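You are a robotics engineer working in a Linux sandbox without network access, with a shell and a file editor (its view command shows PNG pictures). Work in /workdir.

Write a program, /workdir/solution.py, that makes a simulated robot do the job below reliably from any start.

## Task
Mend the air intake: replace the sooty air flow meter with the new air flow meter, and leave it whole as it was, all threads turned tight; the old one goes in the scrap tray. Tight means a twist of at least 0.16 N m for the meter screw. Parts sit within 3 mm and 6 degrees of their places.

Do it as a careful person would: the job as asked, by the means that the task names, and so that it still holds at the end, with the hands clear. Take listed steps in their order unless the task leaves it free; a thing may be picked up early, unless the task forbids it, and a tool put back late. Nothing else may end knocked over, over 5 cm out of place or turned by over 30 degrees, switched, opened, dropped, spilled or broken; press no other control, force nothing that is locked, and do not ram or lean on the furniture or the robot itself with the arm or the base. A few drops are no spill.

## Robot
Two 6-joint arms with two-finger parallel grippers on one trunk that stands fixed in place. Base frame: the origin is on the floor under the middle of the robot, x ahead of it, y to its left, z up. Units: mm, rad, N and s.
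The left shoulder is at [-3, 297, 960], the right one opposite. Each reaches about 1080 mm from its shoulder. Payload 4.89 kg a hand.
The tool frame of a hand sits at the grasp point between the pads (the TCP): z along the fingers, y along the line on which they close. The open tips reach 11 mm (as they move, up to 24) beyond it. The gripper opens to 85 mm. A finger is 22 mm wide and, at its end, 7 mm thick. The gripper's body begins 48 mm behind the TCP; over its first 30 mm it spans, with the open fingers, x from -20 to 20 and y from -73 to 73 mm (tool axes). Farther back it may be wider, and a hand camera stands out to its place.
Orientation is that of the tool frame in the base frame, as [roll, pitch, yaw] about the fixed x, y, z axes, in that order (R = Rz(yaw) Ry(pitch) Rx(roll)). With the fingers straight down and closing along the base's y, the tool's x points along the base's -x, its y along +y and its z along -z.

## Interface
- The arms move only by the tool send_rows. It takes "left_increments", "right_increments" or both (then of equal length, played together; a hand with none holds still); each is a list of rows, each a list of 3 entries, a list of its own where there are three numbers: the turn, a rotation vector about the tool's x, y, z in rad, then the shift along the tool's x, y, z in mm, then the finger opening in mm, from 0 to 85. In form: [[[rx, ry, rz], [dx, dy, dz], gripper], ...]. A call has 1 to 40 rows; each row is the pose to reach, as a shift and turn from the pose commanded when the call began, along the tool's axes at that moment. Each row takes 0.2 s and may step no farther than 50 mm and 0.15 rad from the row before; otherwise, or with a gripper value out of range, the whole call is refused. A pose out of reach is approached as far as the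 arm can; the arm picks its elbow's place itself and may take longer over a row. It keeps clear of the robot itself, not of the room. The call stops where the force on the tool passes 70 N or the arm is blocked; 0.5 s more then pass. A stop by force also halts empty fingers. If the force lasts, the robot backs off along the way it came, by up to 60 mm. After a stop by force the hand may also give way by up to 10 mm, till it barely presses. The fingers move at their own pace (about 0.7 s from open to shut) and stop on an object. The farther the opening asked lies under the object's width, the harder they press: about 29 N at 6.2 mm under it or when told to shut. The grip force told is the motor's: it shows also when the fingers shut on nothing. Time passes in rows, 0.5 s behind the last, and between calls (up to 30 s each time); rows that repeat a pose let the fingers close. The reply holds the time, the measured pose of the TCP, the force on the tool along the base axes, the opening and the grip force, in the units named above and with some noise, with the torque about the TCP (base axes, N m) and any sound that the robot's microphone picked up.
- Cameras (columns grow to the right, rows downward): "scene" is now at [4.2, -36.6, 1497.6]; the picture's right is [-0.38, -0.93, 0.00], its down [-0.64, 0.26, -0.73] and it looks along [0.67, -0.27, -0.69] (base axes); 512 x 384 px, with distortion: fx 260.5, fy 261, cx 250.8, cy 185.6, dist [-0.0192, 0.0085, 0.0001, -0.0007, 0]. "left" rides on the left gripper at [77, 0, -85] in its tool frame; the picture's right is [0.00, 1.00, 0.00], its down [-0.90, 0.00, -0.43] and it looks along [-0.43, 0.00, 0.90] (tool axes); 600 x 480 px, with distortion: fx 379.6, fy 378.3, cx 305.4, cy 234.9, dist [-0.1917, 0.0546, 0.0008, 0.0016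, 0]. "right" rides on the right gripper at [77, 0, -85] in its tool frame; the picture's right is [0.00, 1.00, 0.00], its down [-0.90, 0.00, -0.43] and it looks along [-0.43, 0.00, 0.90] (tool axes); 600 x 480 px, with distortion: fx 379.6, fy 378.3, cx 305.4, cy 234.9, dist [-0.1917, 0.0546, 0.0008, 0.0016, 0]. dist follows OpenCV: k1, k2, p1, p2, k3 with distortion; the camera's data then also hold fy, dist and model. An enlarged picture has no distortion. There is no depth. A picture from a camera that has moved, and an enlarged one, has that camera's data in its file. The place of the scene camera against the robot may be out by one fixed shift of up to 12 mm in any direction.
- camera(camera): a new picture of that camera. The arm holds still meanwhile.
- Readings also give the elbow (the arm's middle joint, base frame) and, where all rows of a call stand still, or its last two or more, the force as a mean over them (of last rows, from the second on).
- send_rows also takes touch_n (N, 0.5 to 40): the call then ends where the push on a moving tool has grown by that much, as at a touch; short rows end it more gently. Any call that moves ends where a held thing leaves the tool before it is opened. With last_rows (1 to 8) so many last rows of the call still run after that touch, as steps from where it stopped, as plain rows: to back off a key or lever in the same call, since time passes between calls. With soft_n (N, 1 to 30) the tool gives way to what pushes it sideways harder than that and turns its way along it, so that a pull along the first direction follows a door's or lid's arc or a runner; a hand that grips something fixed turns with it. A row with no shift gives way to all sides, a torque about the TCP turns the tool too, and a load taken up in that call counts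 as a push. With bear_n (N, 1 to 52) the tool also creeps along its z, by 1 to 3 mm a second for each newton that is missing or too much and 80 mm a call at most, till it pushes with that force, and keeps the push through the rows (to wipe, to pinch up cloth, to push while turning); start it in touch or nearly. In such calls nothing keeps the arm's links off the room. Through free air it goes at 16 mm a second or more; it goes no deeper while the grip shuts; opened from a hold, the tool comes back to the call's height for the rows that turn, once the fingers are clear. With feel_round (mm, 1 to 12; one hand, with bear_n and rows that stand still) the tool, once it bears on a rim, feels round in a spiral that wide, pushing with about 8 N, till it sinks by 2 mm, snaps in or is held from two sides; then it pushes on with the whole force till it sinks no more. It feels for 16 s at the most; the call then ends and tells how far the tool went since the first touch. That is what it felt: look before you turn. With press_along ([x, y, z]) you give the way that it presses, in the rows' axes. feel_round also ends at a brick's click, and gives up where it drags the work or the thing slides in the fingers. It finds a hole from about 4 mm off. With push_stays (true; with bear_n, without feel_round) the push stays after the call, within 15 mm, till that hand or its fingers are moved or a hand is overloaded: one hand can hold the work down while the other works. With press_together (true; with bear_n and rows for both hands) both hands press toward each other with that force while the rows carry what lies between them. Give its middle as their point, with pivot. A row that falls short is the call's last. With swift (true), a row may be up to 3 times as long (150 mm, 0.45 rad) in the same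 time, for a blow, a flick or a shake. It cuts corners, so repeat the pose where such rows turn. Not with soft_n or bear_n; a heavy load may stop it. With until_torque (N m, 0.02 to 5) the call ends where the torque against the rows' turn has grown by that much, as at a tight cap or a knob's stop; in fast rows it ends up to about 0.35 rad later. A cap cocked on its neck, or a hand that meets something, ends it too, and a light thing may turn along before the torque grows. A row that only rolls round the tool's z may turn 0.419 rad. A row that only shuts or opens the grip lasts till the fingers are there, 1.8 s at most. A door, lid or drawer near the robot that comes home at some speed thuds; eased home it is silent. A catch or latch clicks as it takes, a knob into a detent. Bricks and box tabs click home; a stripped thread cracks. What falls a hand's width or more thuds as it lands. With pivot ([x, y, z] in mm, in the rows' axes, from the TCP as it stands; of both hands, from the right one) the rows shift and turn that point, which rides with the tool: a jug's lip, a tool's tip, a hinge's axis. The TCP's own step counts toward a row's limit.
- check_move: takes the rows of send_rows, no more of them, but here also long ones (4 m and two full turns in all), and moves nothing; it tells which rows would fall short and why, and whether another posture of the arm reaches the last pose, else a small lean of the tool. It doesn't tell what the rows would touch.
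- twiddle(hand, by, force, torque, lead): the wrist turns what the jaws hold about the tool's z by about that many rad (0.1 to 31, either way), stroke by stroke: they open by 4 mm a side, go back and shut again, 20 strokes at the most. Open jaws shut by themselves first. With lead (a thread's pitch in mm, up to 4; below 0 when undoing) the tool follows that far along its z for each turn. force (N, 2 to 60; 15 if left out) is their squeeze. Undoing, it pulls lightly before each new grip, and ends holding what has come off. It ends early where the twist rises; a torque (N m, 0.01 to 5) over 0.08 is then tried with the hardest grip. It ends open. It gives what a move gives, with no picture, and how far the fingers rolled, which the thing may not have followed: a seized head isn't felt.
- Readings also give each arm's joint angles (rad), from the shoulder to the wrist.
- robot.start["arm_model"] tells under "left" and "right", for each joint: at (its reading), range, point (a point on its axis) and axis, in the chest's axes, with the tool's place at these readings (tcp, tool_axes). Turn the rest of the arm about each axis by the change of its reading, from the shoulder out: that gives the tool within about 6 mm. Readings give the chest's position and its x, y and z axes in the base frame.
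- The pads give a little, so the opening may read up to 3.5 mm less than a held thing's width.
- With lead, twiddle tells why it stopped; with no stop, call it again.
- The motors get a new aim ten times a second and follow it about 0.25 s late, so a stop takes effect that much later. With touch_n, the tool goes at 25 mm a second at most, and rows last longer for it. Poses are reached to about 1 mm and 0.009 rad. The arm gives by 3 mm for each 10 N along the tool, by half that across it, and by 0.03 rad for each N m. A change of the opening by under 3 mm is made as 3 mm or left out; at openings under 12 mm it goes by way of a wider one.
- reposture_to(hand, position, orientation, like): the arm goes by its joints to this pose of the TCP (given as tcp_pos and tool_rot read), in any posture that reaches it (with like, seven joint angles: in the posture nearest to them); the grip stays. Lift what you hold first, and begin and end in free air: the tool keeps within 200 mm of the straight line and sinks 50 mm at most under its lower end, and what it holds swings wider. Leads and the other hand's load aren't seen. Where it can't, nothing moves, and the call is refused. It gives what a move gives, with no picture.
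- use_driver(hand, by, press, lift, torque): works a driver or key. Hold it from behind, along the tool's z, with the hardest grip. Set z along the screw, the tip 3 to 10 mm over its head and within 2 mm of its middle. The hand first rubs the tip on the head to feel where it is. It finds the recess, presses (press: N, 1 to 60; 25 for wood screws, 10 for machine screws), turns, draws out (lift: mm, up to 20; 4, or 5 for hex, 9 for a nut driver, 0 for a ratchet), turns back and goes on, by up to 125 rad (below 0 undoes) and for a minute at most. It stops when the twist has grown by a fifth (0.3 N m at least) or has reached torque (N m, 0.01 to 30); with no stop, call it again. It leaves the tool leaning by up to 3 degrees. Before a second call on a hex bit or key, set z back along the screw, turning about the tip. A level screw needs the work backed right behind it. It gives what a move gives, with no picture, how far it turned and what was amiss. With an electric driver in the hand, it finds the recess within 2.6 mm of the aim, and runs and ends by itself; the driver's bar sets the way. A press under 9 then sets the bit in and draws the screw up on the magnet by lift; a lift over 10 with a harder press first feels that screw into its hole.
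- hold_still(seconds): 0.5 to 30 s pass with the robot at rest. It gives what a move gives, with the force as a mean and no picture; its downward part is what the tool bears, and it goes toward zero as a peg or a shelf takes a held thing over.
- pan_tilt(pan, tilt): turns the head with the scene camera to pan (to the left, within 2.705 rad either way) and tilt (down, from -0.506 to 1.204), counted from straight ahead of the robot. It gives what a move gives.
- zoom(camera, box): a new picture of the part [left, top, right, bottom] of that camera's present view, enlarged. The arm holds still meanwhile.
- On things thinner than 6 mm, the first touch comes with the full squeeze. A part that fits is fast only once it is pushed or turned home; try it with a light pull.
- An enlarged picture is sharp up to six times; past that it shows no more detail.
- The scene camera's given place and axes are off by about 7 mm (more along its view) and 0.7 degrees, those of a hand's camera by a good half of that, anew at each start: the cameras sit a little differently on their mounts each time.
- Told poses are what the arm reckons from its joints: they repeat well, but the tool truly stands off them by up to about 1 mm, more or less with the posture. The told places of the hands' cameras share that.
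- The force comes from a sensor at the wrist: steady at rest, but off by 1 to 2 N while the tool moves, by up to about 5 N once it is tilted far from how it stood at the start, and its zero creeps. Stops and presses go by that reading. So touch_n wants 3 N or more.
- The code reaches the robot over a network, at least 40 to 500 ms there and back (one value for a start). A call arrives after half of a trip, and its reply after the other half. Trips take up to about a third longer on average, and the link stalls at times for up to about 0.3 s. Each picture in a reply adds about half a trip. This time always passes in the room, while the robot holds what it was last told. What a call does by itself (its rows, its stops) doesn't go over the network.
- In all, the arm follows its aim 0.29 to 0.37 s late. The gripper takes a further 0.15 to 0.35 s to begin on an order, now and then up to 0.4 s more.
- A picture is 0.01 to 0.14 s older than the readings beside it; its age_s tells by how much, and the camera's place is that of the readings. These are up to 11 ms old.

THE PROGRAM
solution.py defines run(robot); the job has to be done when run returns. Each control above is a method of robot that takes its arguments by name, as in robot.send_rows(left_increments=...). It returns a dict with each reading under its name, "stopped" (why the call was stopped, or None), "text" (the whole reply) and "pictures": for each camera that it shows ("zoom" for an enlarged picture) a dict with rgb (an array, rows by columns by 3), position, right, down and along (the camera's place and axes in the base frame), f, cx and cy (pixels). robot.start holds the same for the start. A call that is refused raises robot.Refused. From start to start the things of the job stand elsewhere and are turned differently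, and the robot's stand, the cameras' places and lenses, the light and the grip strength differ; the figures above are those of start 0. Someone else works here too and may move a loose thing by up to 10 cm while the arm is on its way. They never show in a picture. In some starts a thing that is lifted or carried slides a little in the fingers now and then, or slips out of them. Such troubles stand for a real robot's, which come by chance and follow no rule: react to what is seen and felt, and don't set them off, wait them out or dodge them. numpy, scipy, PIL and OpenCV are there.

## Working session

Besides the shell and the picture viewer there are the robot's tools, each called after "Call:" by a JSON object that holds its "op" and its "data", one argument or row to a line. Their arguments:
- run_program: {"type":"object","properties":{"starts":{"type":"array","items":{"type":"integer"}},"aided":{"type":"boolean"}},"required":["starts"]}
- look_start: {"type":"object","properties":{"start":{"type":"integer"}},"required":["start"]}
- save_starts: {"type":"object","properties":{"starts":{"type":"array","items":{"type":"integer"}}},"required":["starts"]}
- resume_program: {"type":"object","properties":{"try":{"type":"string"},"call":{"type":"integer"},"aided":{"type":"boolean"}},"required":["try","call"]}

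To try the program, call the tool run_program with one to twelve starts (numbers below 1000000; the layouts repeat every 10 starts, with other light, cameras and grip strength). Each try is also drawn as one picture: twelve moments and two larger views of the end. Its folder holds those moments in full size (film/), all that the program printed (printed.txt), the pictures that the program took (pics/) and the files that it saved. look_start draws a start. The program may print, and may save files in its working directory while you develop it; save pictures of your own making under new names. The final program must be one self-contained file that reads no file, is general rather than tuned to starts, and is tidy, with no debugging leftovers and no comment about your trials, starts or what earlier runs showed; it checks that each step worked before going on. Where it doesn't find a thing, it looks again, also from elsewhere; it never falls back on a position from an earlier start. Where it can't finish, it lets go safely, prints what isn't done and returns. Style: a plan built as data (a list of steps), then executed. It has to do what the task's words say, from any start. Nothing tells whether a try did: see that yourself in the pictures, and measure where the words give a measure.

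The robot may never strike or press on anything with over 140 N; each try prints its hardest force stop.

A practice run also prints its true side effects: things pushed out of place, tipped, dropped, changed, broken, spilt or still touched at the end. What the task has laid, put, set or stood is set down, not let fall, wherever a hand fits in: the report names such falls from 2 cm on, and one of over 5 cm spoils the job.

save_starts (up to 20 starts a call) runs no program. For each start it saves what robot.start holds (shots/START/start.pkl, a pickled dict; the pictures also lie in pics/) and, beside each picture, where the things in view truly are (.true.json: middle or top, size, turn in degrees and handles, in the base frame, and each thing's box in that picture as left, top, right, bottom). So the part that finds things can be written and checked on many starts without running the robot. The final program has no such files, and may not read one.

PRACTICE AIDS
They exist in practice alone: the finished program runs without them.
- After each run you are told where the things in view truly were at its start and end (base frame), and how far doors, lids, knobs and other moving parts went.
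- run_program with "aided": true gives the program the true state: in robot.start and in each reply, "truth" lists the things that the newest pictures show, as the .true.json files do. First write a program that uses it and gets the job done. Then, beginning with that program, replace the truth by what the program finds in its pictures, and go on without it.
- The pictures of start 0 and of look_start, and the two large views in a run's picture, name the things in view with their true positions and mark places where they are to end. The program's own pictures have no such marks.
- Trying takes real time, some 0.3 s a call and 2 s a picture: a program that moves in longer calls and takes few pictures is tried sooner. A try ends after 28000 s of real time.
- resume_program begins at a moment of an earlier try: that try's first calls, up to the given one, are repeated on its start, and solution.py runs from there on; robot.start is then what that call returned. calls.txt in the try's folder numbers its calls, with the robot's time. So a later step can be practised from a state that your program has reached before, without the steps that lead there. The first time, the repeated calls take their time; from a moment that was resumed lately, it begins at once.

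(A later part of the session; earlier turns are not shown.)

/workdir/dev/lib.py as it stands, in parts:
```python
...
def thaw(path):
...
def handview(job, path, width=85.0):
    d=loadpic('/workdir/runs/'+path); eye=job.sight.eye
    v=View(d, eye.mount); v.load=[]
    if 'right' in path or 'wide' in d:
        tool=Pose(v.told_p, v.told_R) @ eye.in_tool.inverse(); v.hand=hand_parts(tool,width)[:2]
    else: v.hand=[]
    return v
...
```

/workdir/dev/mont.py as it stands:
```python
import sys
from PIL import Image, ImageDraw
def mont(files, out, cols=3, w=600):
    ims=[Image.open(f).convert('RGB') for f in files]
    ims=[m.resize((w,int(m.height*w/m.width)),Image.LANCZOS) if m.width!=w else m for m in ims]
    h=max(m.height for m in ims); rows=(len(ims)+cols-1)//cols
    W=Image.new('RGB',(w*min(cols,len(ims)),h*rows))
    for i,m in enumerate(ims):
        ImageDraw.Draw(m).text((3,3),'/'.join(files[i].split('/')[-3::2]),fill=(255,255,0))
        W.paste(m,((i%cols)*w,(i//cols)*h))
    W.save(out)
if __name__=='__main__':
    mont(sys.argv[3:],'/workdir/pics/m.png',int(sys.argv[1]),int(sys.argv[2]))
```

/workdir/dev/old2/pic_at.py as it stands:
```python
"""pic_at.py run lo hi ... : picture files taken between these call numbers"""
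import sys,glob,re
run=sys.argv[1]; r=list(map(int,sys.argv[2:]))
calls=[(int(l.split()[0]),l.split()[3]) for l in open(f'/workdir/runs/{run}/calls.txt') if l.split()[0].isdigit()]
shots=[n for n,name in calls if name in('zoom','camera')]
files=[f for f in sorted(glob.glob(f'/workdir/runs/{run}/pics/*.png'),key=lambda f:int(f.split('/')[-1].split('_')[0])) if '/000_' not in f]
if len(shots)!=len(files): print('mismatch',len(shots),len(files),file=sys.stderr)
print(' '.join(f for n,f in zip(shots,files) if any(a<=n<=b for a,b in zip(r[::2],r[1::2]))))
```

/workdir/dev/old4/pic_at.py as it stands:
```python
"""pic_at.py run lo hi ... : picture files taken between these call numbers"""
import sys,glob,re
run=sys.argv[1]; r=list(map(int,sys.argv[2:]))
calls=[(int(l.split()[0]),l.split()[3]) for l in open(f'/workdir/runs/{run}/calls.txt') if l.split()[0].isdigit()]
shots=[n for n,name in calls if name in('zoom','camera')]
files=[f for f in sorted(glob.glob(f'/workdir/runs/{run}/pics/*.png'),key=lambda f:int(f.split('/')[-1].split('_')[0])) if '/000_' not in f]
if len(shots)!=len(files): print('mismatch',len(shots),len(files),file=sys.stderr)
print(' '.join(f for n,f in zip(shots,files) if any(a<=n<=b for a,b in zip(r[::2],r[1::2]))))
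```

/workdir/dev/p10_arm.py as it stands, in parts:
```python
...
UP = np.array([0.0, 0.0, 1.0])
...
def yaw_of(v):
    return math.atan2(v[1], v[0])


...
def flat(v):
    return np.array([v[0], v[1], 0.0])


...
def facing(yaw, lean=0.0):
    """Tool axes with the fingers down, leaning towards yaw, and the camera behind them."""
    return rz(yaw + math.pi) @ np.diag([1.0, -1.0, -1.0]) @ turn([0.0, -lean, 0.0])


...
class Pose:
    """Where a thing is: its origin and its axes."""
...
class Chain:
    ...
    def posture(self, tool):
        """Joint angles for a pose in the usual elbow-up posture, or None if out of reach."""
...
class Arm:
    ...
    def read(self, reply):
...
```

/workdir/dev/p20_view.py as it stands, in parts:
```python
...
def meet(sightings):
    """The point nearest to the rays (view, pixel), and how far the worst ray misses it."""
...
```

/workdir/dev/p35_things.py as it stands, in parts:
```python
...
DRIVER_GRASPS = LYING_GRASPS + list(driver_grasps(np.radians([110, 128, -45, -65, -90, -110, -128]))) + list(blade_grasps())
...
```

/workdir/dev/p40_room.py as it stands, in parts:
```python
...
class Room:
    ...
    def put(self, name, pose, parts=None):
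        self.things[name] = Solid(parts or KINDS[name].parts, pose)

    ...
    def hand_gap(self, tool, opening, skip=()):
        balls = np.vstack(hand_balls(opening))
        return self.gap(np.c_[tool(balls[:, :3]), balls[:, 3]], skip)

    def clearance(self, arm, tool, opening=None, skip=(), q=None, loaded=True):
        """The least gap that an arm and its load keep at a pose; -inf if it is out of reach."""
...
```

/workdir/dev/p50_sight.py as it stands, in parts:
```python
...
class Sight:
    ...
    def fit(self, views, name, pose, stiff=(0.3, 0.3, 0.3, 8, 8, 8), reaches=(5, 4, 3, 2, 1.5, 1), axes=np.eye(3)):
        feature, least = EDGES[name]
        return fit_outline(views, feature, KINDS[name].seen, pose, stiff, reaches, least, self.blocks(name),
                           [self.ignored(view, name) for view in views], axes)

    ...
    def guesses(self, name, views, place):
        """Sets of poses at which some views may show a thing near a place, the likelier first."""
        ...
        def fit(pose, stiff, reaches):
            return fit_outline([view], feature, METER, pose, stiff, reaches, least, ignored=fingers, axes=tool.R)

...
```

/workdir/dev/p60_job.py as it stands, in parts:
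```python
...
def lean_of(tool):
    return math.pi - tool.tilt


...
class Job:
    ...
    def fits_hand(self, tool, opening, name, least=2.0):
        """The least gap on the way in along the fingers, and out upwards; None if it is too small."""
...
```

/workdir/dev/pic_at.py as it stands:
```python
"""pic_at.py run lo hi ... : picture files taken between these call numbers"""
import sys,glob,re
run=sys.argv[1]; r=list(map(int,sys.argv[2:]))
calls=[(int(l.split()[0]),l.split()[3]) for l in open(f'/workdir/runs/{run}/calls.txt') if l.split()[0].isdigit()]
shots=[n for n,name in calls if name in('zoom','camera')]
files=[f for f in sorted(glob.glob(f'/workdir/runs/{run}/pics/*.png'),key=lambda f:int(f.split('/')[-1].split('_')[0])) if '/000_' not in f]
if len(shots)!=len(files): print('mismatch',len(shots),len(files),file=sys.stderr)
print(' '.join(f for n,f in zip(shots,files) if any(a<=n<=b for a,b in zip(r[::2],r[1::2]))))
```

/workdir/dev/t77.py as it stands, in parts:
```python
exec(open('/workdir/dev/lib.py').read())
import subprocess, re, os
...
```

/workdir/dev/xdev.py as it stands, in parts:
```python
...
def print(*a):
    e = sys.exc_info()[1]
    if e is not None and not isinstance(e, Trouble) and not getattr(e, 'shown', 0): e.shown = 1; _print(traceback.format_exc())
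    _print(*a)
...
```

Call:
{"op": "run_program", "data": {
  "starts": [150,151,152,153,154,155,156,157,158,159,160,161]
}}

```text
start 150: the program ran to its end; ended at 1628 s after 758 calls; force stops 0; side effects: none; picture: runs/061_start150/film.png
truly, at the start (base frame, mm): new air flow meter middle [630.0, -183.0, 777.0], turned 97.0 degrees; meter screw middle [799.0, -248.0, 837.0], turned -45.0 degrees; meter screw middle [822.0, -294.0, 837.0], turned -45.0 degrees; sooty air flow meter middle [816.0, -265.0, 822.0], turned -45.0 degrees; scrap tray top [926.0, -513.0, 744.0], turned -47.0 degrees; meter stand middle [615.0, -119.0, 765.0], turned -34.0 degrees
truly, at the end (base frame, mm): new air flow meter middle [816.0, -265.0, 822.0], turned -45.0 degrees; meter screw middle [799.0, -248.0, 838.0], turned -163.0 degrees; meter screw middle [822.0, -294.0, 838.0], turned -176.0 degrees; sooty air flow meter middle [639.0, -85.0, 777.0], turned -44.0 degrees; scrap tray top [926.0, -513.0, 744.0], turned -47.0 degrees
Screw 1 is down and holds against 0.82 N m.
Screw 2 is down and holds against 0.68 N m.
stand the driver in its rack: the driver slipped out of the fingers
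stand the driver in its rack: the hand can neither take nor push the driver
stand the driver in its rack: the hand can neither take nor push the driver
stand the driver in its rack: the hand can neither take nor push the driver
stand the driver in its rack: the hand can neither take nor push the driver
stand the driver in its rack: the hand can neither take nor push the driver
stand the driver in its rack: the hand can neither take nor push the driver
stand the driver in its rack: the hand can neither take nor push the driver
stand the driver in its rack: the hand can neither take nor push the driver
stand the driver in its rack: the hand can neither take nor push the driver
stand the driver in its rack: the hand can neither take nor push the driver
stand the driver in its rack: the hand can neither take nor push the driver
stand the driver in its rack: the hand can neither take nor push the driver
stand the driver in its rack: the hand can neither take nor push the driver
stand the driver in its rack: the hand can neither take nor push the driver
Not done: stand the driver in its rack; lay the old meter in the scrap tray.

start 151: the program ran to its end; ended at 1111 s after 552 calls; force stops 0; side effects: none; picture: runs/061_start151/film.png
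truly, at the start (base frame, mm): new air flow meter middle [713.0, -68.0, 776.0], turned -2.0 degrees; meter screw middle [799.0, -248.0, 837.0], turned -45.0 degrees; sooty air flow meter middle [816.0, -265.0, 822.0], turned -45.0 degrees; scrap tray top [931.0, -511.0, 744.0], turned -71.0 degrees; meter stand middle [663.0, -60.0, 765.0], turned -20.0 degrees
truly, at the end (base frame, mm): new air flow meter middle [816.0, -265.0, 822.0], turned -45.0 degrees; meter screw middle [799.0, -248.0, 838.0], turned -145.0 degrees; meter screw middle [822.0, -294.0, 838.0], turned -136.0 degrees; sooty air flow meter middle [930.0, -512.0, 758.0], turned 30.0 degrees; scrap tray top [931.0, -511.0, 744.0], turned -71.0 degrees
Screw 1 is down and holds against 0.56 N m.
Screw 2 is down and holds against 0.54 N m.
Done.

start 152: the program ran to its end; ended at 1216 s after 585 calls; force stops 0; side effects: none; picture: runs/061_start152/film.png
truly, at the start (base frame, mm): new air flow meter middle [893.0, 50.0, 755.0], turned -134.0 degrees; meter screw middle [893.0, -223.0, 837.0], turned -45.0 degrees; sooty air flow meter middle [887.0, -195.0, 822.0], turned -45.0 degrees; scrap tray top [966.0, -405.0, 744.0], turned -33.0 degrees; meter stand middle [772.0, 24.0, 765.0], turned -38.0 degrees
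truly, at the end (base frame, mm): new air flow meter middle [887.0, -194.0, 822.0], turned -45.0 degrees; meter screw middle [893.0, -223.0, 838.0], turned 151.0 degrees; sooty air flow meter middle [967.0, -405.0, 758.0], turned 60.0 degrees; scrap tray top [966.0, -405.0, 744.0], turned -33.0 degrees
stand the new meter in the meter stand: the new meter slipped out of the fingers
Screw 1 is down and holds against 0.28 N m.
Screw 2 is down and holds against 0.67 N m.
Done.

start 153: the program ran to its end; ended at 1151 s after 564 calls; force stops 0; side effects: none; picture: runs/061_start153/film.png
truly, at the start (base frame, mm): new air flow meter middle [646.0, -178.0, 757.0], turned -123.0 degrees; meter screw middle [834.0, -212.0, 837.0], turned -45.0 degrees; meter screw middle [858.0, -258.0, 837.0], turned -45.0 degrees; sooty air flow meter middle [851.0, -230.0, 822.0], turned -45.0 degrees; scrap tray top [923.0, -430.0, 744.0], turned -59.0 degrees; meter stand middle [653.0, -57.0, 765.0], turned -34.0 degrees
truly, at the end (base frame, mm): new air flow meter middle [851.0, -230.0, 822.0], turned -45.0 degrees; meter screw middle [834.0, -212.0, 838.0], turned -128.0 degrees; meter screw middle [858.0, -258.0, 838.0], turned -133.0 degrees; sooty air flow meter middle [922.0, -430.0, 758.0], turned 30.0 degrees; scrap tray top [923.0, -430.0, 744.0], turned -59.0 degrees
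Screw 1 is down and holds against 0.72 N m.
Screw 2 is down and holds against 0.67 N m.
Done.

start 154: the program ran to its end; ended at 1126 s after 590 calls; force stops 0; side effects: none; picture: runs/061_start154/film.png
truly, at the start (base frame, mm): new air flow meter middle [706.0, -135.0, 757.0], turned 83.0 degrees; meter screw middle [858.0, -258.0, 837.0], turned -45.0 degrees; sooty air flow meter middle [851.0, -230.0, 822.0], turned -45.0 degrees; scrap tray top [953.0, -499.0, 744.0], turned -49.0 degrees; meter stand middle [661.0, -74.0, 765.0], turned -45.0 degrees
truly, at the end (base frame, mm): new air flow meter middle [851.0, -230.0, 822.0], turned -45.0 degrees; meter screw middle [858.0, -258.0, 838.0], turned -162.0 degrees; sooty air flow meter middle [953.0, -499.0, 758.0], turned 30.0 degrees; scrap tray top [953.0, -499.0, 744.0], turned -49.0 degrees
stand the new meter in the meter stand: the hand cannot get at the new meter
Screw 1 is down and holds against 0.41 N m.
Screw 2 is down and holds against 0.51 N m.
Done.

start 155: the program ran to its end; ended at 1149 s after 548 calls; force stops 0; side effects: none; picture: runs/061_start155/film.png
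truly, at the start (base frame, mm): new air flow meter middle [517.0, -116.0, 757.0], turned -26.0 degrees; meter screw middle [799.0, -248.0, 837.0], turned -45.0 degrees; meter screw middle [822.0, -294.0, 837.0], turned -45.0 degrees; sooty air flow meter middle [816.0, -265.0, 822.0], turned -45.0 degrees; scrap tray top [902.0, -478.0, 744.0], turned -45.0 degrees; meter stand middle [626.0, -110.0, 765.0], turned -45.0 degrees; scrap tray middle [902.0, -478.0, 752.0], turned -45.0 degrees
truly, at the end (base frame, mm): new air flow meter middle [816.0, -265.0, 822.0], turned -45.0 degrees; meter screw middle [799.0, -248.0, 838.0], turned -153.0 degrees; meter screw middle [822.0, -294.0, 838.0], turned -168.0 degrees; sooty air flow meter middle [903.0, -479.0, 758.0], turned 60.0 degrees; scrap tray top [902.0, -478.0, 744.0], turned -45.0 degrees
Screw 1 is down and holds against 0.74 N m.
Screw 2 is down and holds against 0.28 N m.
Done.

start 156: the program ran to its end; ended at 1326 s after 572 calls; force stops 0; side effects: none; picture: runs/061_start156/film.png
truly, at the start (base frame, mm): new air flow meter middle [571.0, -18.0, 757.0], turned -1.0 degrees; meter screw middle [799.0, -248.0, 837.0], turned -45.0 degrees; meter screw middle [822.0, -294.0, 837.0], turned -45.0 degrees; sooty air flow meter middle [816.0, -265.0, 822.0], turned -45.0 degrees; scrap tray top [985.0, -486.0, 744.0], turned -10.0 degrees; meter stand middle [626.0, -110.0, 765.0], turned -45.0 degrees; leaflet middle [911.0, 22.0, 873.0], turned -35.0 degrees
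truly, at the end (base frame, mm): new air flow meter middle [816.0, -265.0, 822.0], turned -45.0 degrees; meter screw middle [799.0, -248.0, 838.0], turned 76.0 degrees; meter screw middle [822.0, -294.0, 838.0], turned -145.0 degrees; sooty air flow meter middle [984.0, -486.0, 758.0], turned 91.0 degrees; scrap tray top [985.0, -486.0, 744.0], turned -10.0 degrees
Screw 1 is down and holds against 0.58 N m.
Screw 2 is down and holds against 0.69 N m.
Done.

start 157: the program ran to its end; ended at 2102 s after 1196 calls; force stops 0; side effects: none; picture: runs/061_start157/film.png
truly, at the start (base frame, mm): new air flow meter middle [667.0, -105.0, 757.0], turned -103.0 degrees; sooty air flow meter middle [887.0, -195.0, 822.0], turned -45.0 degrees; scrap tray top [973.0, -417.0, 744.0], turned -37.0 degrees; meter stand middle [726.0, -33.0, 765.0], turned -72.0 degrees
truly, at the end (base frame, mm): new air flow meter middle [887.0, -195.0, 822.0], turned -45.0 degrees; meter screw middle [893.0, -223.0, 838.0], turned -138.0 degrees; sooty air flow meter middle [974.0, -416.0, 758.0], turned 61.0 degrees; scrap tray top [973.0, -417.0, 744.0], turned -37.0 degrees
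Screw 1 is down and holds against 0.24 N m.
Screw 2 is down and holds against 0.25 N m.
stand the driver in its rack: the driver met something on its way down
stand the driver in its rack: the driver met something on its way down
stand the driver in its rack: the driver met something on its way down
stand the driver in its rack: the driver met something on its way down
stand the driver in its rack: the driver met something on its way down
stand the driver in its rack: the right arm finds no way to [1107. -212.  931.]
Done.

start 158: the program ran to its end; ended at 1236 s after 654 calls; force stops 0; side effects: none; picture: runs/061_start158/film.png
truly, at the start (base frame, mm): new air flow meter middle [627.0, 10.0, 776.0], turned 152.0 degrees; meter screw middle [799.0, -248.0, 837.0], turned -45.0 degrees; meter screw middle [822.0, -294.0, 837.0], turned -45.0 degrees; sooty air flow meter middle [816.0, -265.0, 822.0], turned -45.0 degrees; scrap tray top [1005.0, -469.0, 744.0], turned -43.0 degrees; meter stand middle [655.0, -33.0, 765.0], turned -50.0 degrees
truly, at the end (base frame, mm): new air flow meter middle [816.0, -265.0, 822.0], turned -45.0 degrees; meter screw middle [799.0, -248.0, 837.0], turned -136.0 degrees; meter screw middle [822.0, -294.0, 837.0], turned -125.0 degrees; sooty air flow meter middle [1006.0, -469.0, 758.0], turned 60.0 degrees; scrap tray top [1005.0, -469.0, 744.0], turned -43.0 degrees
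Screw 1 is down and holds against 0.87 N m.
Screw 2 is down and holds against 0.38 N m.
stand the driver in its rack: the driver slipped out of the fingers
stand the driver in its rack: the driver slipped out of the fingers
Done.

start 159: the program ran to its end; ended at 1262 s after 638 calls; force stops 0; side effects: none; picture: runs/061_start159/film.png
truly, at the start (base frame, mm): new air flow meter middle [609.0, -209.0, 757.0], turned -41.0 degrees; meter screw middle [799.0, -248.0, 837.0], turned -45.0 degrees; meter screw middle [822.0, -294.0, 837.0], turned -45.0 degrees; sooty air flow meter middle [816.0, -265.0, 822.0], turned -45.0 degrees; scrap tray top [906.0, -483.0, 744.0], turned -63.0 degrees; meter stand middle [626.0, -110.0, 765.0], turned -45.0 degrees
truly, at the end (base frame, mm): new air flow meter middle [816.0, -265.0, 822.0], turned -45.0 degrees; meter screw middle [799.0, -248.0, 838.0], turned -148.0 degrees; meter screw middle [822.0, -294.0, 838.0], turned -172.0 degrees; sooty air flow meter middle [905.0, -483.0, 758.0], turned 30.0 degrees; scrap tray top [906.0, -483.0, 744.0], turned -63.0 degrees
stand the new meter in the meter stand: the new meter slipped out of the fingers
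stand the new meter in the meter stand: the new meter met something on its way down
drive the first screw tight: the driver slipped out of the fingers
Screw 1 is down and holds against 0.33 N m.
Screw 2 is down and holds against 0.26 N m.
Done.

start 160: the program ran to its end; ended at 1238 s after 550 calls; force stops 0; side effects: none; picture: runs/061_start160/film.png
truly, at the start (base frame, mm): new air flow meter middle [630.0, -183.0, 777.0], turned 97.0 degrees; meter screw middle [799.0, -248.0, 837.0], turned -45.0 degrees; meter screw middle [822.0, -294.0, 837.0], turned -45.0 degrees; sooty air flow meter middle [816.0, -265.0, 822.0], turned -45.0 degrees; scrap tray top [926.0, -513.0, 744.0], turned -47.0 degrees; meter stand middle [615.0, -119.0, 765.0], turned -34.0 degrees
truly, at the end (base frame, mm): new air flow meter middle [816.0, -265.0, 822.0], turned -45.0 degrees; meter screw middle [799.0, -248.0, 838.0], turned -162.0 degrees; meter screw middle [822.0, -294.0, 838.0], turned -166.0 degrees; sooty air flow meter middle [927.0, -514.0, 758.0], turned 61.0 degrees; scrap tray top [926.0, -513.0, 744.0], turned -47.0 degrees
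Screw 1 is down and holds against 0.28 N m.
Screw 2 is down and holds against 0.29 N m.
Done.

start 161: the program ran to its end; ended at 889 s after 510 calls; force stops 0; side effects: none; picture: runs/061_start161/film.png
truly, at the start (base frame, mm): new air flow meter middle [713.0, -68.0, 776.0], turned -2.0 degrees; meter screw middle [799.0, -247.0, 837.0], turned -45.0 degrees; meter screw middle [822.0, -293.0, 837.0], turned -45.0 degrees; sooty air flow meter middle [816.0, -265.0, 822.0], turned -45.0 degrees; scrap tray top [931.0, -511.0, 744.0], turned -71.0 degrees; meter stand middle [663.0, -60.0, 765.0], turned -19.0 degrees
truly, at the end (base frame, mm): new air flow meter middle [816.0, -265.0, 822.0], turned -45.0 degrees; meter screw middle [799.0, -247.0, 842.0], turned -138.0 degrees; meter screw middle [822.0, -293.0, 842.0], turned -134.0 degrees; sooty air flow meter middle [677.0, -22.0, 777.0], turned -30.0 degrees; scrap tray top [931.0, -511.0, 744.0], turned -71.0 degrees
drive the first screw tight: the driver is not to be seen in the fingers
drive the first screw tight: the driver is not to be seen in the fingers
drive the first screw tight: the driver is not to be seen in the fingers
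drive the first screw tight: the driver is not to be seen in the fingers
drive the first screw tight: the driver is not to be seen in the fingers
drive the first screw tight: the driver is not to be seen in the fingers
drive the first screw tight: the driver is not to be seen in the fingers
stand the driver in its rack: the driver is not to be seen in the fingers
stand the driver in its rack: the driver is not to be seen in the fingers
stand the driver in its rack: the driver is not to be seen in the fingers
Not done: drive the first screw tight; drive the second screw tight; lay the old meter in the scrap tray.
```

View /workdir/runs/061_start161/film.png

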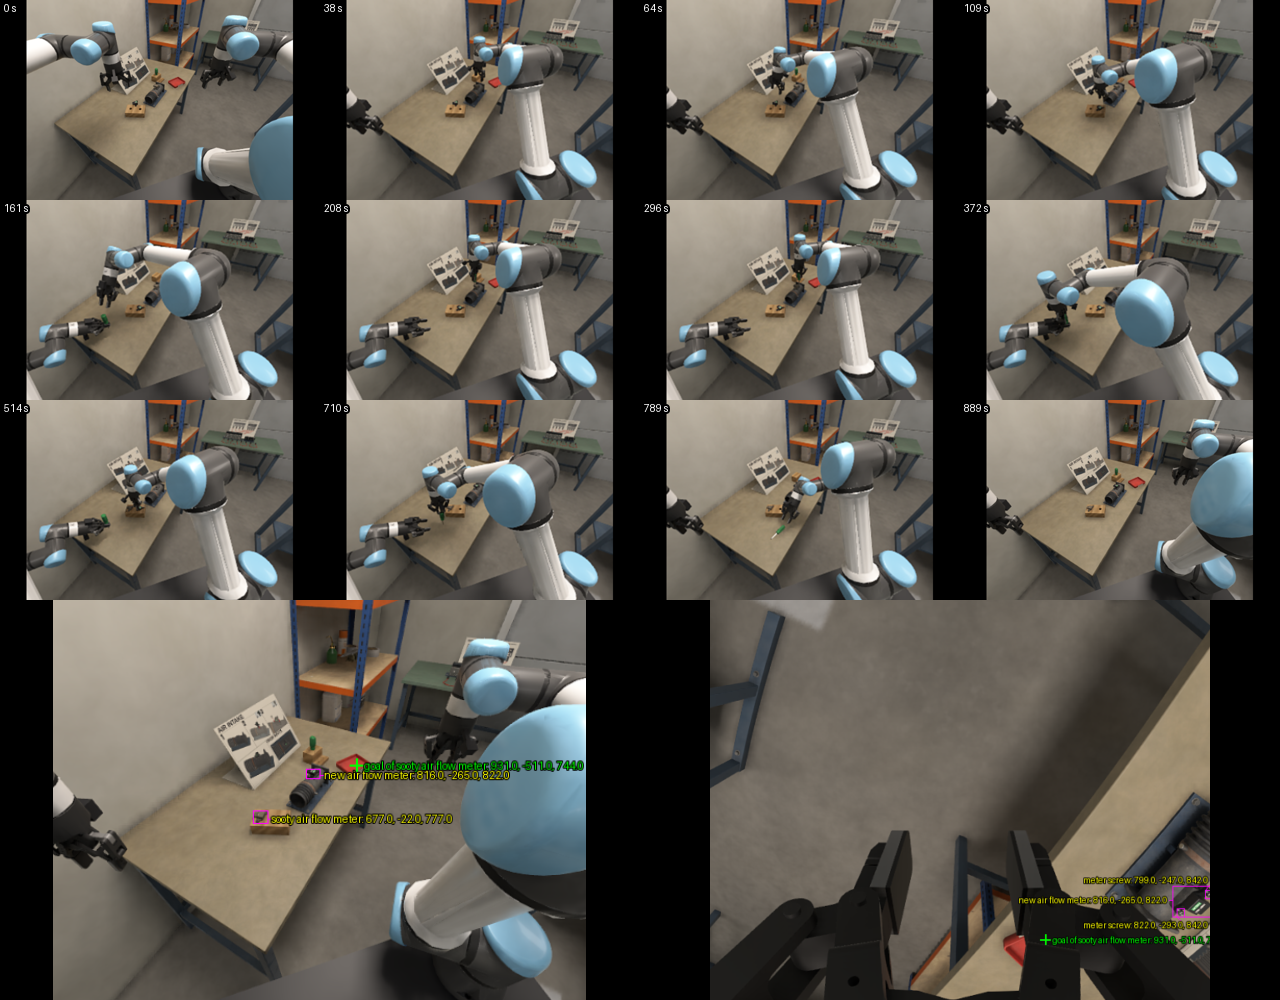

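```bash
cd /workdir; tail -75 runs/061_start161/calls.txt | awk '{printf "%s:%s:%s ", $1,$2,$4}'; echo; python3 dev/pic_at.py 061_start161 440 510
```

```text
436:760.0:check_move 437:764.1:send_rows 438:764.3:zoom 439:764.5:check_move 440:767.7:send_rows 441:767.8:zoom 442:768.1:check_move 443:771.2:send_rows 444:771.4:zoom 445:775.0:check_move 446:779.6:send_rows 447:782.8:send_rows 448:783.0:check_move 449:785.9:send_rows 450:786.3:check_move 451:789.5:send_rows 452:789.6:zoom 453:792.6:send_rows 454:794.6:send_rows 455:798.8:send_rows 456:799.0:zoom 457:799.5:check_move 458:803.5:send_rows 459:803.6:check_move 460:806.6:send_rows 461:806.9:check_move 462:811.8:send_rows 463:812.0:zoom 464:812.4:check_move 465:813.3:send_rows 466:816.7:send_rows 467:818.6:send_rows 468:820.1:send_rows 469:821.8:send_rows 470:822.3:check_move 471:826.2:send_rows 472:826.4:zoom 473:826.7:zoom 474:827.1:check_move 475:827.2:check_move 476:831.0:send_rows 477:831.1:zoom 478:831.4:check_move 479:835.3:send_rows 480:835.5:zoom 481:837.5:check_move 482:843.5:send_rows 483:843.6:zoom 484:846.9:send_rows 485:848.2:send_rows 486:850.3:send_rows 487:854.4:send_rows 488:854.6:zoom 489:855.1:check_move 490:860.9:send_rows 491:861.0:camera 492:861.3:zoom 493:861.7:check_move 494:862.7:send_rows 495:863.9:send_rows 496:866.8:send_rows 497:870.8:send_rows 498:872.2:send_rows 499:873.9:send_rows 500:874.3:check_move 501:876.0:send_rows 502:876.2:zoom 503:876.4:check_move 504:880.5:send_rows 505:880.6:zoom 506:880.9:check_move 507:885.3:send_rows 508:886.3:send_rows 509:886.5:check_move 510:889.4:send_rows 
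/workdir/runs/061_start161/pics/489_zoom.png /workdir/runs/061_start161/pics/492_zoom.png /workdir/runs/061_start161/pics/501_zoom.png /workdir/runs/061_start161/pics/505_zoom.png /workdir/runs/061_start161/pics/512_zoom.png /workdir/runs/061_start161/pics/521_zoom.png /workdir/runs/061_start161/pics/522_zoom.png /workdir/runs/061_start161/pics/526_zoom.png /workdir/runs/061_start161/pics/530_zoom.png /workdir/runs/061_start161/pics/533_zoom.png /workdir/runs/061_start161/pics/538_zoom.png /workdir/runs/061_start161/pics/541_right.png /workdir/runs/061_start161/pics/542_zoom.png /workdir/runs/061_start161/pics/553_zoom.png /workdir/runs/061_start161/pics/556_zoom.png
```

```bash
cd /workdir; sed -n 385,436p runs/061_start161/calls.txt | awk '{printf "%s:%s:%s ", $1,$2,$4}'; echo; F=$(python3 dev/pic_at.py 061_start161 388 432); echo $F; python3 dev/mont.py 5 320 $F
```

```text
385:697.4:send_rows 386:697.6:zoom 387:700.6:send_rows 388:702.0:send_rows 389:703.8:send_rows 390:707.9:send_rows 391:708.1:zoom 392:708.5:check_move 393:710.3:send_rows 394:710.4:zoom 395:712.8:hold_still 396:713.0:check_move 397:714.0:send_rows 398:714.1:zoom 399:716.5:hold_still 400:716.7:check_move 401:717.6:send_rows 402:717.8:zoom 403:720.2:hold_still 404:720.4:check_move 405:721.5:send_rows 406:721.6:zoom 407:724.1:hold_still 408:724.2:check_move 409:725.2:send_rows 410:725.3:zoom 411:727.7:hold_still 412:727.9:check_move 413:728.9:send_rows 414:729.0:zoom 415:731.5:hold_still 416:731.6:check_move 417:732.6:send_rows 418:732.7:zoom 419:733.9:check_move 420:736.2:send_rows 421:736.4:zoom 422:738.8:hold_still 423:739.6:check_move 424:740.6:send_rows 425:740.7:zoom 426:743.2:hold_still 427:744.0:check_move 428:745.0:send_rows 429:745.1:zoom 430:747.6:hold_still 431:748.8:check_move 432:752.1:send_rows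 433:756.5:send_rows 434:757.8:send_rows 435:759.7:send_rows 436:760.0:check_move 
/workdir/runs/061_start161/pics/437_zoom.png /workdir/runs/061_start161/pics/441_zoom.png /workdir/runs/061_start161/pics/445_zoom.png /workdir/runs/061_start161/pics/449_zoom.png /workdir/runs/061_start161/pics/453_zoom.png /workdir/runs/061_start161/pics/457_zoom.png /workdir/runs/061_start161/pics/461_zoom.png /workdir/runs/061_start161/pics/465_zoom.png /workdir/runs/061_start161/pics/468_zoom.png /workdir/runs/061_start161/pics/472_zoom.png /workdir/runs/061_start161/pics/476_zoom.png
```

View /workdir/pics/m.png

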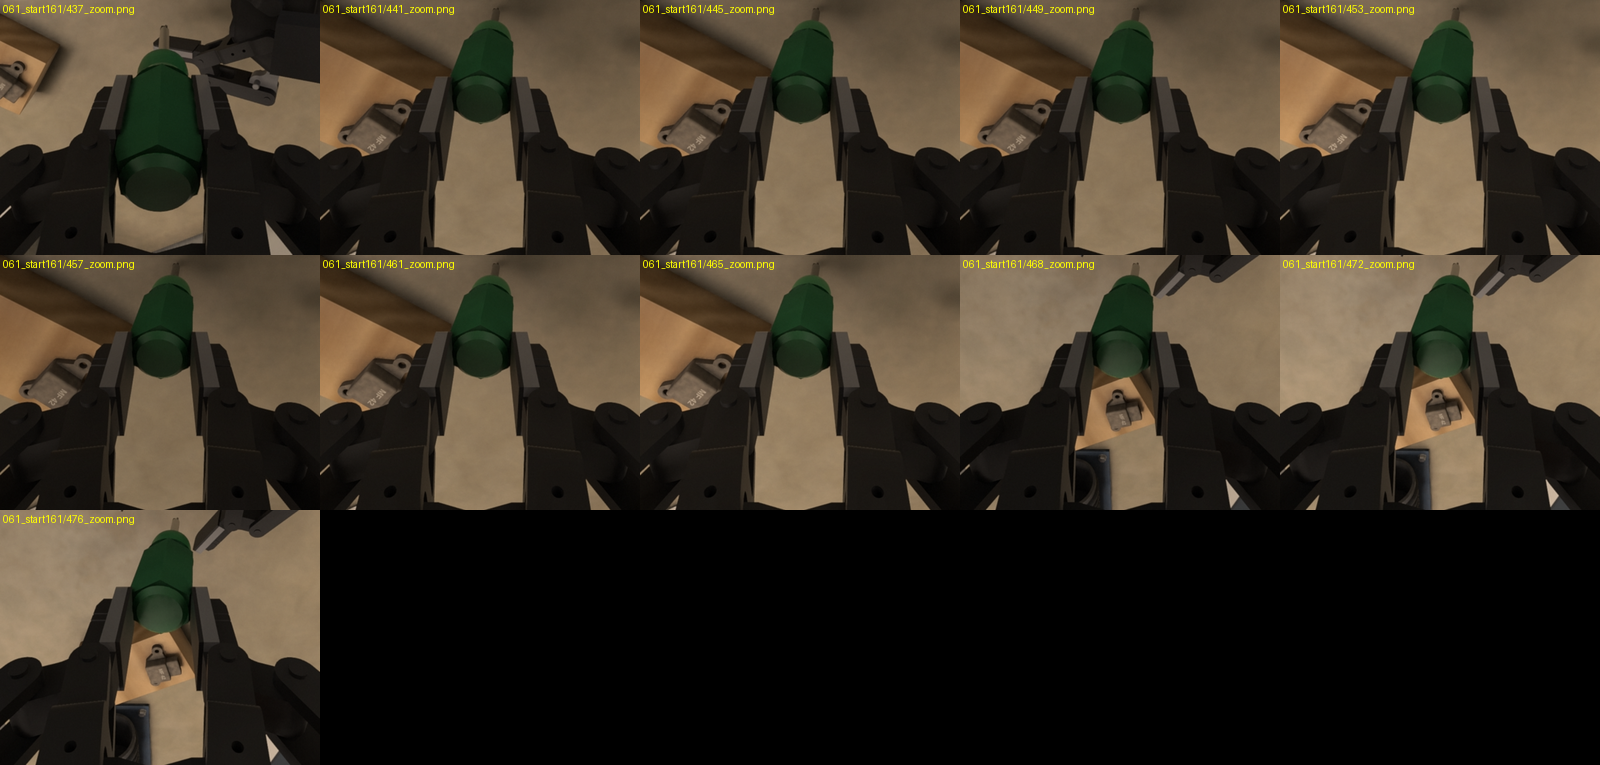

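View /workdir/runs/061_start150/film.png

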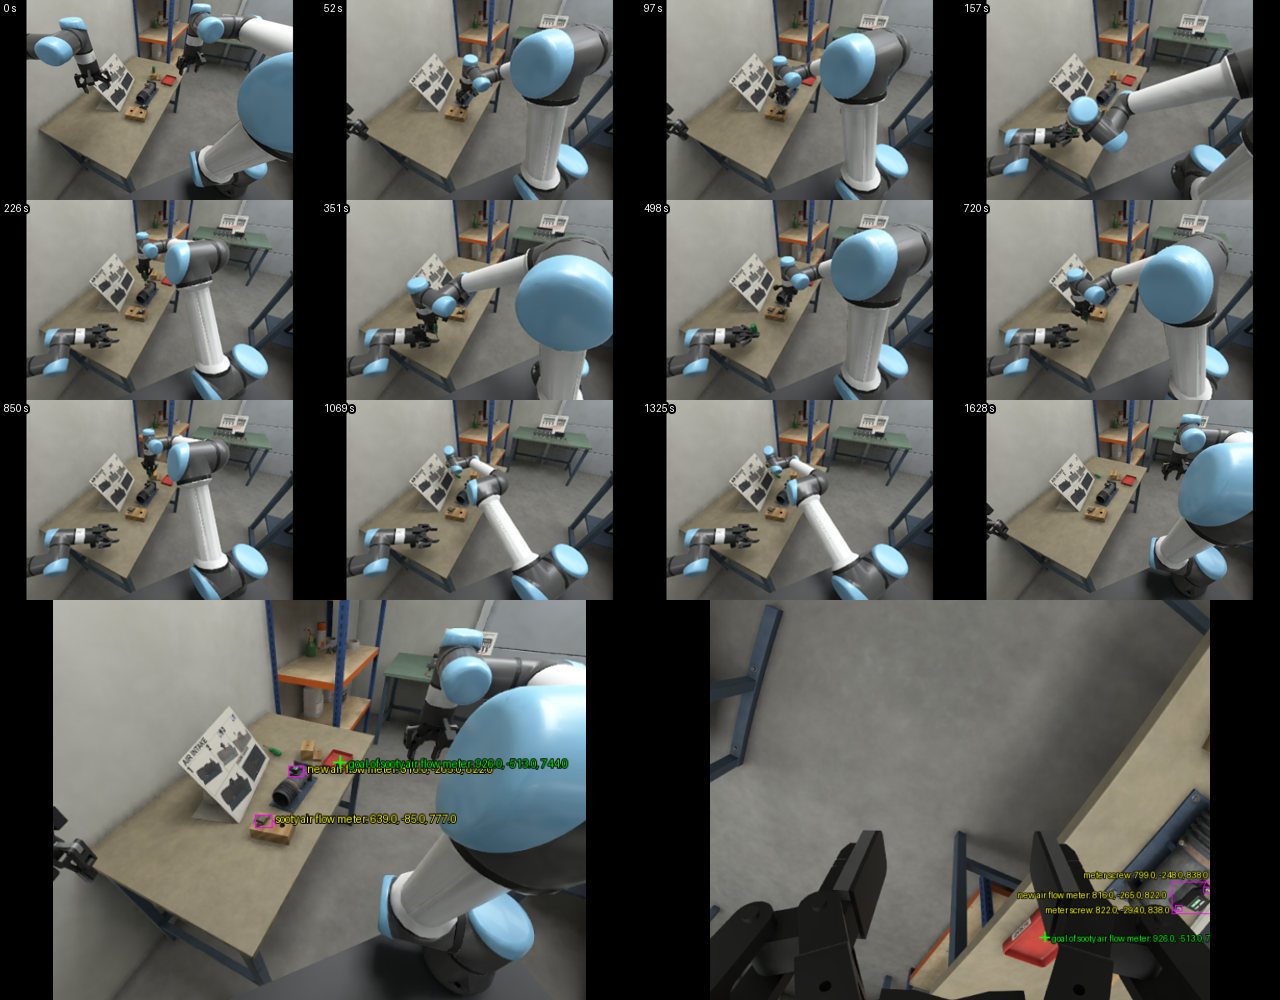

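```bash
cd /workdir; sed -n 535,620p runs/061_start150/calls.txt | awk '{printf "%s:%s:%s ", $1,$2,$4}'; echo; F=$(python3 dev/pic_at.py 061_start150 550 625); echo $F | wc -w; python3 dev/mont.py 6 300 $(echo $F | cut -d' ' -f1-24)
```

```text
535:1025.9:zoom 536:1026.0:check_move 537:1027.5:send_rows 538:1027.6:zoom 539:1031.7:check_move 540:1032.6:send_rows 541:1032.7:zoom 542:1032.8:check_move 543:1034.4:send_rows 544:1034.5:zoom 545:1034.6:check_move 546:1036.9:send_rows 547:1036.9:zoom 548:1069.0:hold_still 549:1069.3:check_move 550:1071.2:send_rows 551:1071.3:zoom 552:1071.4:check_move 553:1074.1:send_rows 554:1074.2:zoom 555:1075.0:check_move 556:1076.0:send_rows 557:1076.1:zoom 558:1076.2:check_move 559:1077.7:send_rows 560:1077.8:zoom 561:1077.9:check_move 562:1079.3:send_rows 563:1079.4:zoom 564:1111.5:hold_still 565:1111.8:check_move 566:1113.0:send_rows 567:1113.1:zoom 568:1113.2:check_move 569:1115.9:send_rows 570:1116.0:zoom 571:1116.8:check_move 572:1118.5:send_rows 573:1118.5:zoom 574:1118.7:check_move 575:1120.9:send_rows 576:1121.0:zoom 577:1121.1:check_move 578:1122.7:send_rows 579:1122.8:zoom 580:1154.9:hold_still 581:1155.2:check_move 582:1157.1:send_rows 583:1157.2:zoom 584:1157.3:check_move 585:1160.1:send_rows 586:1160.2:zoom 587:1161.0:check_move 588:1162.7:send_rows 589:1162.7:zoom 590:1162.8:check_move 591:1165.1:send_rows 592:1165.2:zoom 593:1165.3:check_move 594:1166.9:send_rows 595:1166.9:zoom 596:1199.0:hold_still 597:1199.3:check_move 598:1201.2:send_rows 599:1201.2:zoom 600:1201.4:check_move 601:1204.2:send_rows 602:1204.3:zoom 603:1205.1:check_move 604:1206.2:send_rows 605:1206.3:zoom 606:1206.4:check_move 607:1207.8:send_rows 608:1207.9:zoom 609:1208.0:check_move 610:1209.6:send_rows 611:1209.6:zoom 612:1241.7:hold_still 613:1242.0:check_move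 614:1243.2:send_rows 615:1243.3:zoom 616:1243.4:check_move 617:1246.1:send_rows 618:1246.1:zoom 619:1246.9:check_move 620:1247.8:send_rows 
24
```

View /workdir/pics/m.png

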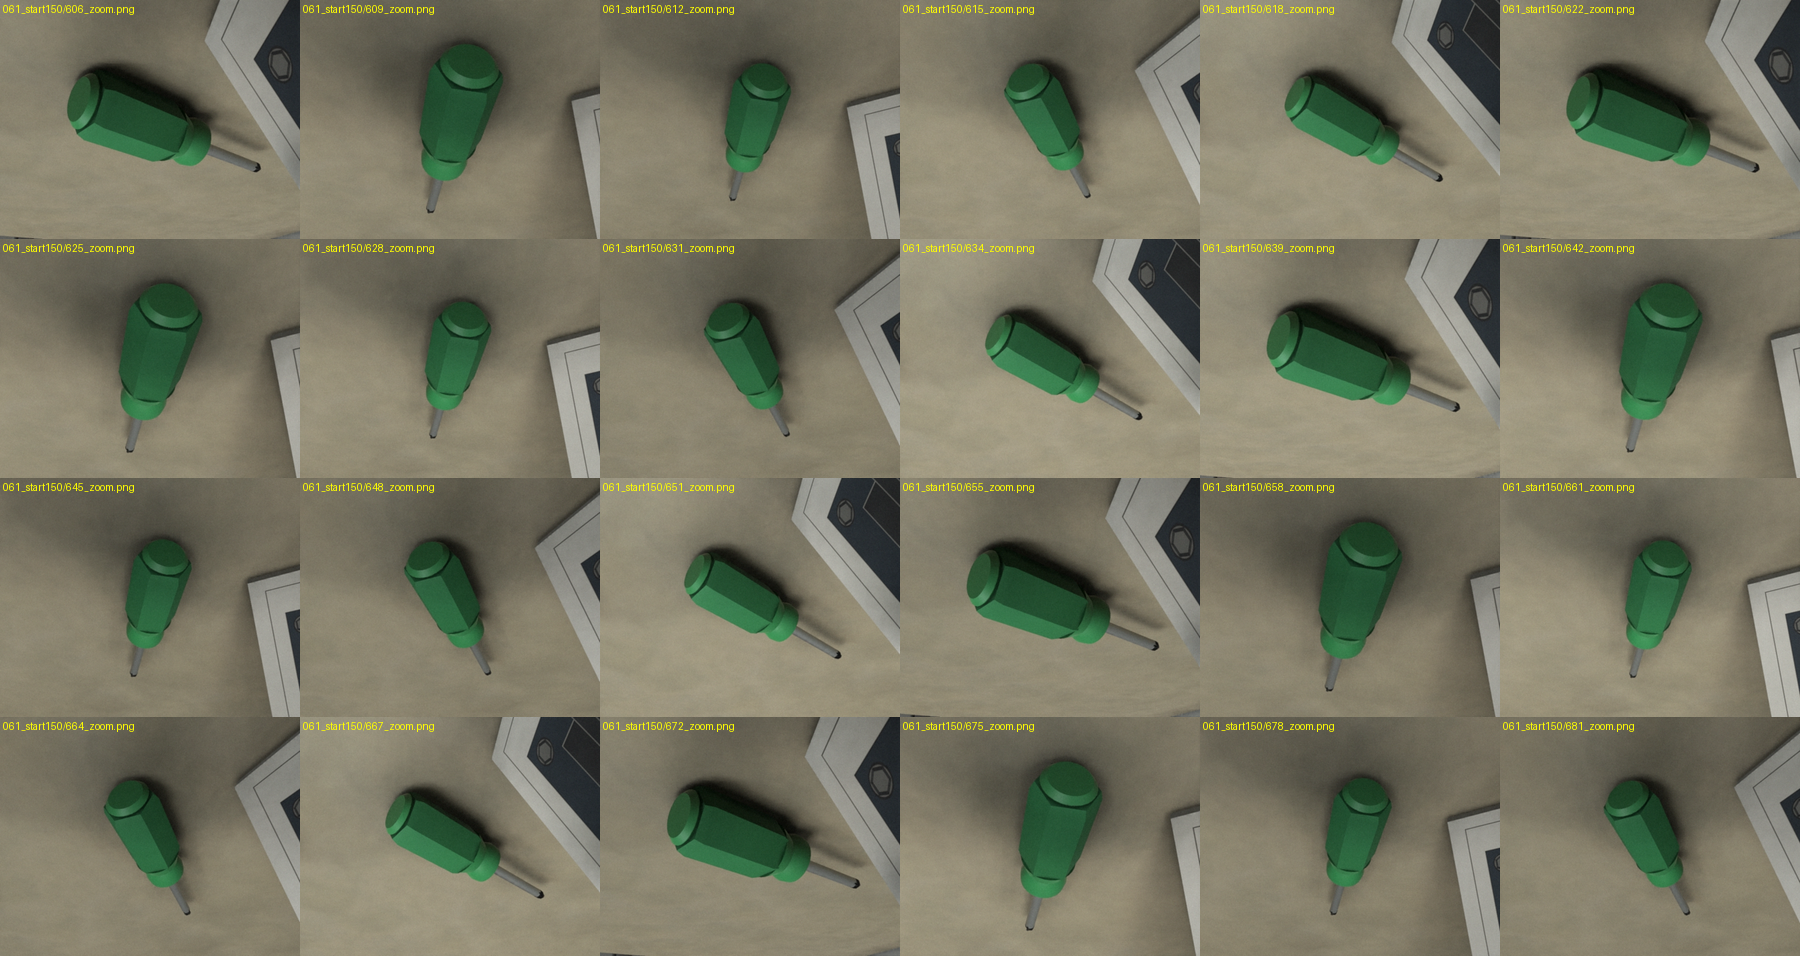

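```bash
cd /workdir; cat > dev/t78.py <<'EOF'
exec(open('/workdir/dev/lib.py').read())
job=thaw('060_start140/state19.pkl'); sg=job.sight; room=job.room
print({k:v.pose for k,v in room.things.items()})
sg.eye.mount=np.zeros(6)
job.right.load=None
views=[handview(job,f'061_start150/pics/{n}_zoom.png',60.) for n in (612,615,618)]
place=meet([(v,v.size/2) for v in views])[0]; print(place)
for G in sg.guesses('driver',views,place):
    fits=[sg.fit(views,'driver',p) for p in G]; pose,share=max(fits,key=lambda f:f[1]); print(pose,share,pose(100*UP)); break
pickle.dump((pose.p,pose.R),open('/tmp/d150.pkl','wb'))
room.put('driver',pose); arm=job.right
print('base',arm.base,'dist',np.linalg.norm(flat(pose(100*UP)-arm.base)))
for g in DRIVER_GRASPS:
    t=pose@g.tool
    if lean_of(t)<1.5:
        q=arm.chain.posture(t)
        if q is not None: print(round(lean_of(t),2),g.width,round(g.cost,2),t.R[:,2],t.R[:,0],round(room.hand_gap(t,g.width+2,('driver',)),1),round(room.clearance(arm,t,g.width+14,('driver',)),1),job.fits_hand(t,g.width+14,'driver'))
for lean in (0,.2,.4,.6,.8,1.0,1.2):
    t=Pose(pose(100*UP),facing(yaw_of(pose(100*UP)-arm.base),lean)); print(lean,arm.chain.posture(t) is not None,room.clearance(arm,t,40,('driver',)))
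EOF
python3 dev/t78.py
```

```text
{'bench': P([ 614.959 -118.589  740.823] y0.0 t0.0), 'stand': P([ 614.959 -118.589  740.823] y146.1 t0.0), 'intake': P([ 812.913 -268.633  835.823] y-45.1 t0.0), 'leaflet': P([ 891.624 -105.316  740.823] y-28.2 t0.0), 'tray': P([ 941.987 -519.042  740.823] y132.1 t0.0), 'rack': P([1041.967 -399.963  740.823] y-28.2 t0.0), 'left arm': P([0. 0. 0.] y0.0 t0.0), 'old meter': P([634.447 -88.827 790.823] y-44.6 t0.0), 'new meter': P([ 812.913 -268.633  835.823] y-45.1 t0.0)}
[1108.994 -252.267  742.854]
P([1184.972 -210.586  749.025] y118.0 t89.9) 0.7018181818181818 [1096.819 -257.797  749.248]
base [  59.916 -420.112    0.   ] dist 1049.5299162491267
0.78 30.5 1.0 [ 0.632  0.315 -0.708] [0.615 0.353 0.705] -9.1 -8.3 None
0.78 30.5 1.5 [ 0.632  0.315 -0.708] [0.615 0.353 0.705] -5.6 -23.5 None
0.78 30.5 2.0 [ 0.632  0.315 -0.708] [0.615 0.353 0.705] -2.0 -19.9 None
0.92 27.0 0.0 [ 0.797  0.006 -0.603] [0.449 0.662 0.6  ] -17.5 -19.9 None
0.92 27.0 0.5 [ 0.797  0.006 -0.603] [0.449 0.662 0.6  ] -14.5 -16.9 None
0.92 27.0 1.0 [ 0.797  0.006 -0.603] [0.449 0.662 0.6  ] -11.5 -13.9 None
0.74 27.0 0.0 [ 0.654 -0.165 -0.738] [0.64  0.641 0.424] -17.3 -19.6 None
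0.74 27.0 0.5 [ 0.654 -0.165 -0.738] [0.64  0.641 0.424] -13.6 -15.9 None
0.74 27.0 1.0 [ 0.654 -0.165 -0.738] [0.64  0.641 0.424] -9.9 -12.2 None
1.23 30.5 1.5 [ 0.916 -0.215 -0.337] [0.33  0.883 0.334] -22.5 -25.9 None
1.23 30.5 2.0 [ 0.916 -0.215 -0.337] [0.33  0.883 0.334] -20.8 -24.3 None
0.92 27.0 0.0 [ 0.797  0.006 -0.603] [-0.449 -0.662 -0.6  ] -17.5 -19.9 None
0.92 27.0 0.5 [ 0.797  0.006 -0.603] [-0.449 -0.662 -0.6  ] -14.5 -16.9 None
0.92 27.0 1.0 [ 0.797  0.006 -0.603] [-0.449 -0.662 -0.6  ] -11.5 -13.9 None
1.23 30.5 1.5 [ 0.916 -0.215 -0.337] [-0.33  -0.883 -0.334] -22.5 -25.9 None
1.23 30.5 2.0 [ 0.916 -0.215 -0.337] [-0.33  -0.883 -0.334] -20.8 -24.3 None
0.78 30.5 1.0 [ 0.632  0.315 -0.708] [-0.615 -0.353 -0.705] -9.1 -8.3 None
0.78 30.5 1.5 [ 0.632  0.315 -0.708] [-0.615 -0.353 -0.705] -5.6 -23.6 None
0.78 30.5 2.0 [ 0.632  0.315 -0.708] [-0.615 -0.353 -0.705] -2.0 -20.0 None
0 False -13.95744517566095
0.2 False -15.696645490382593
0.4 False -16.47418472887216
0.6 False -16.25906485535802
0.8 True -15.059862020347168
1.0 True -35.16611671498924
1.2 True -59.85332249502653
```

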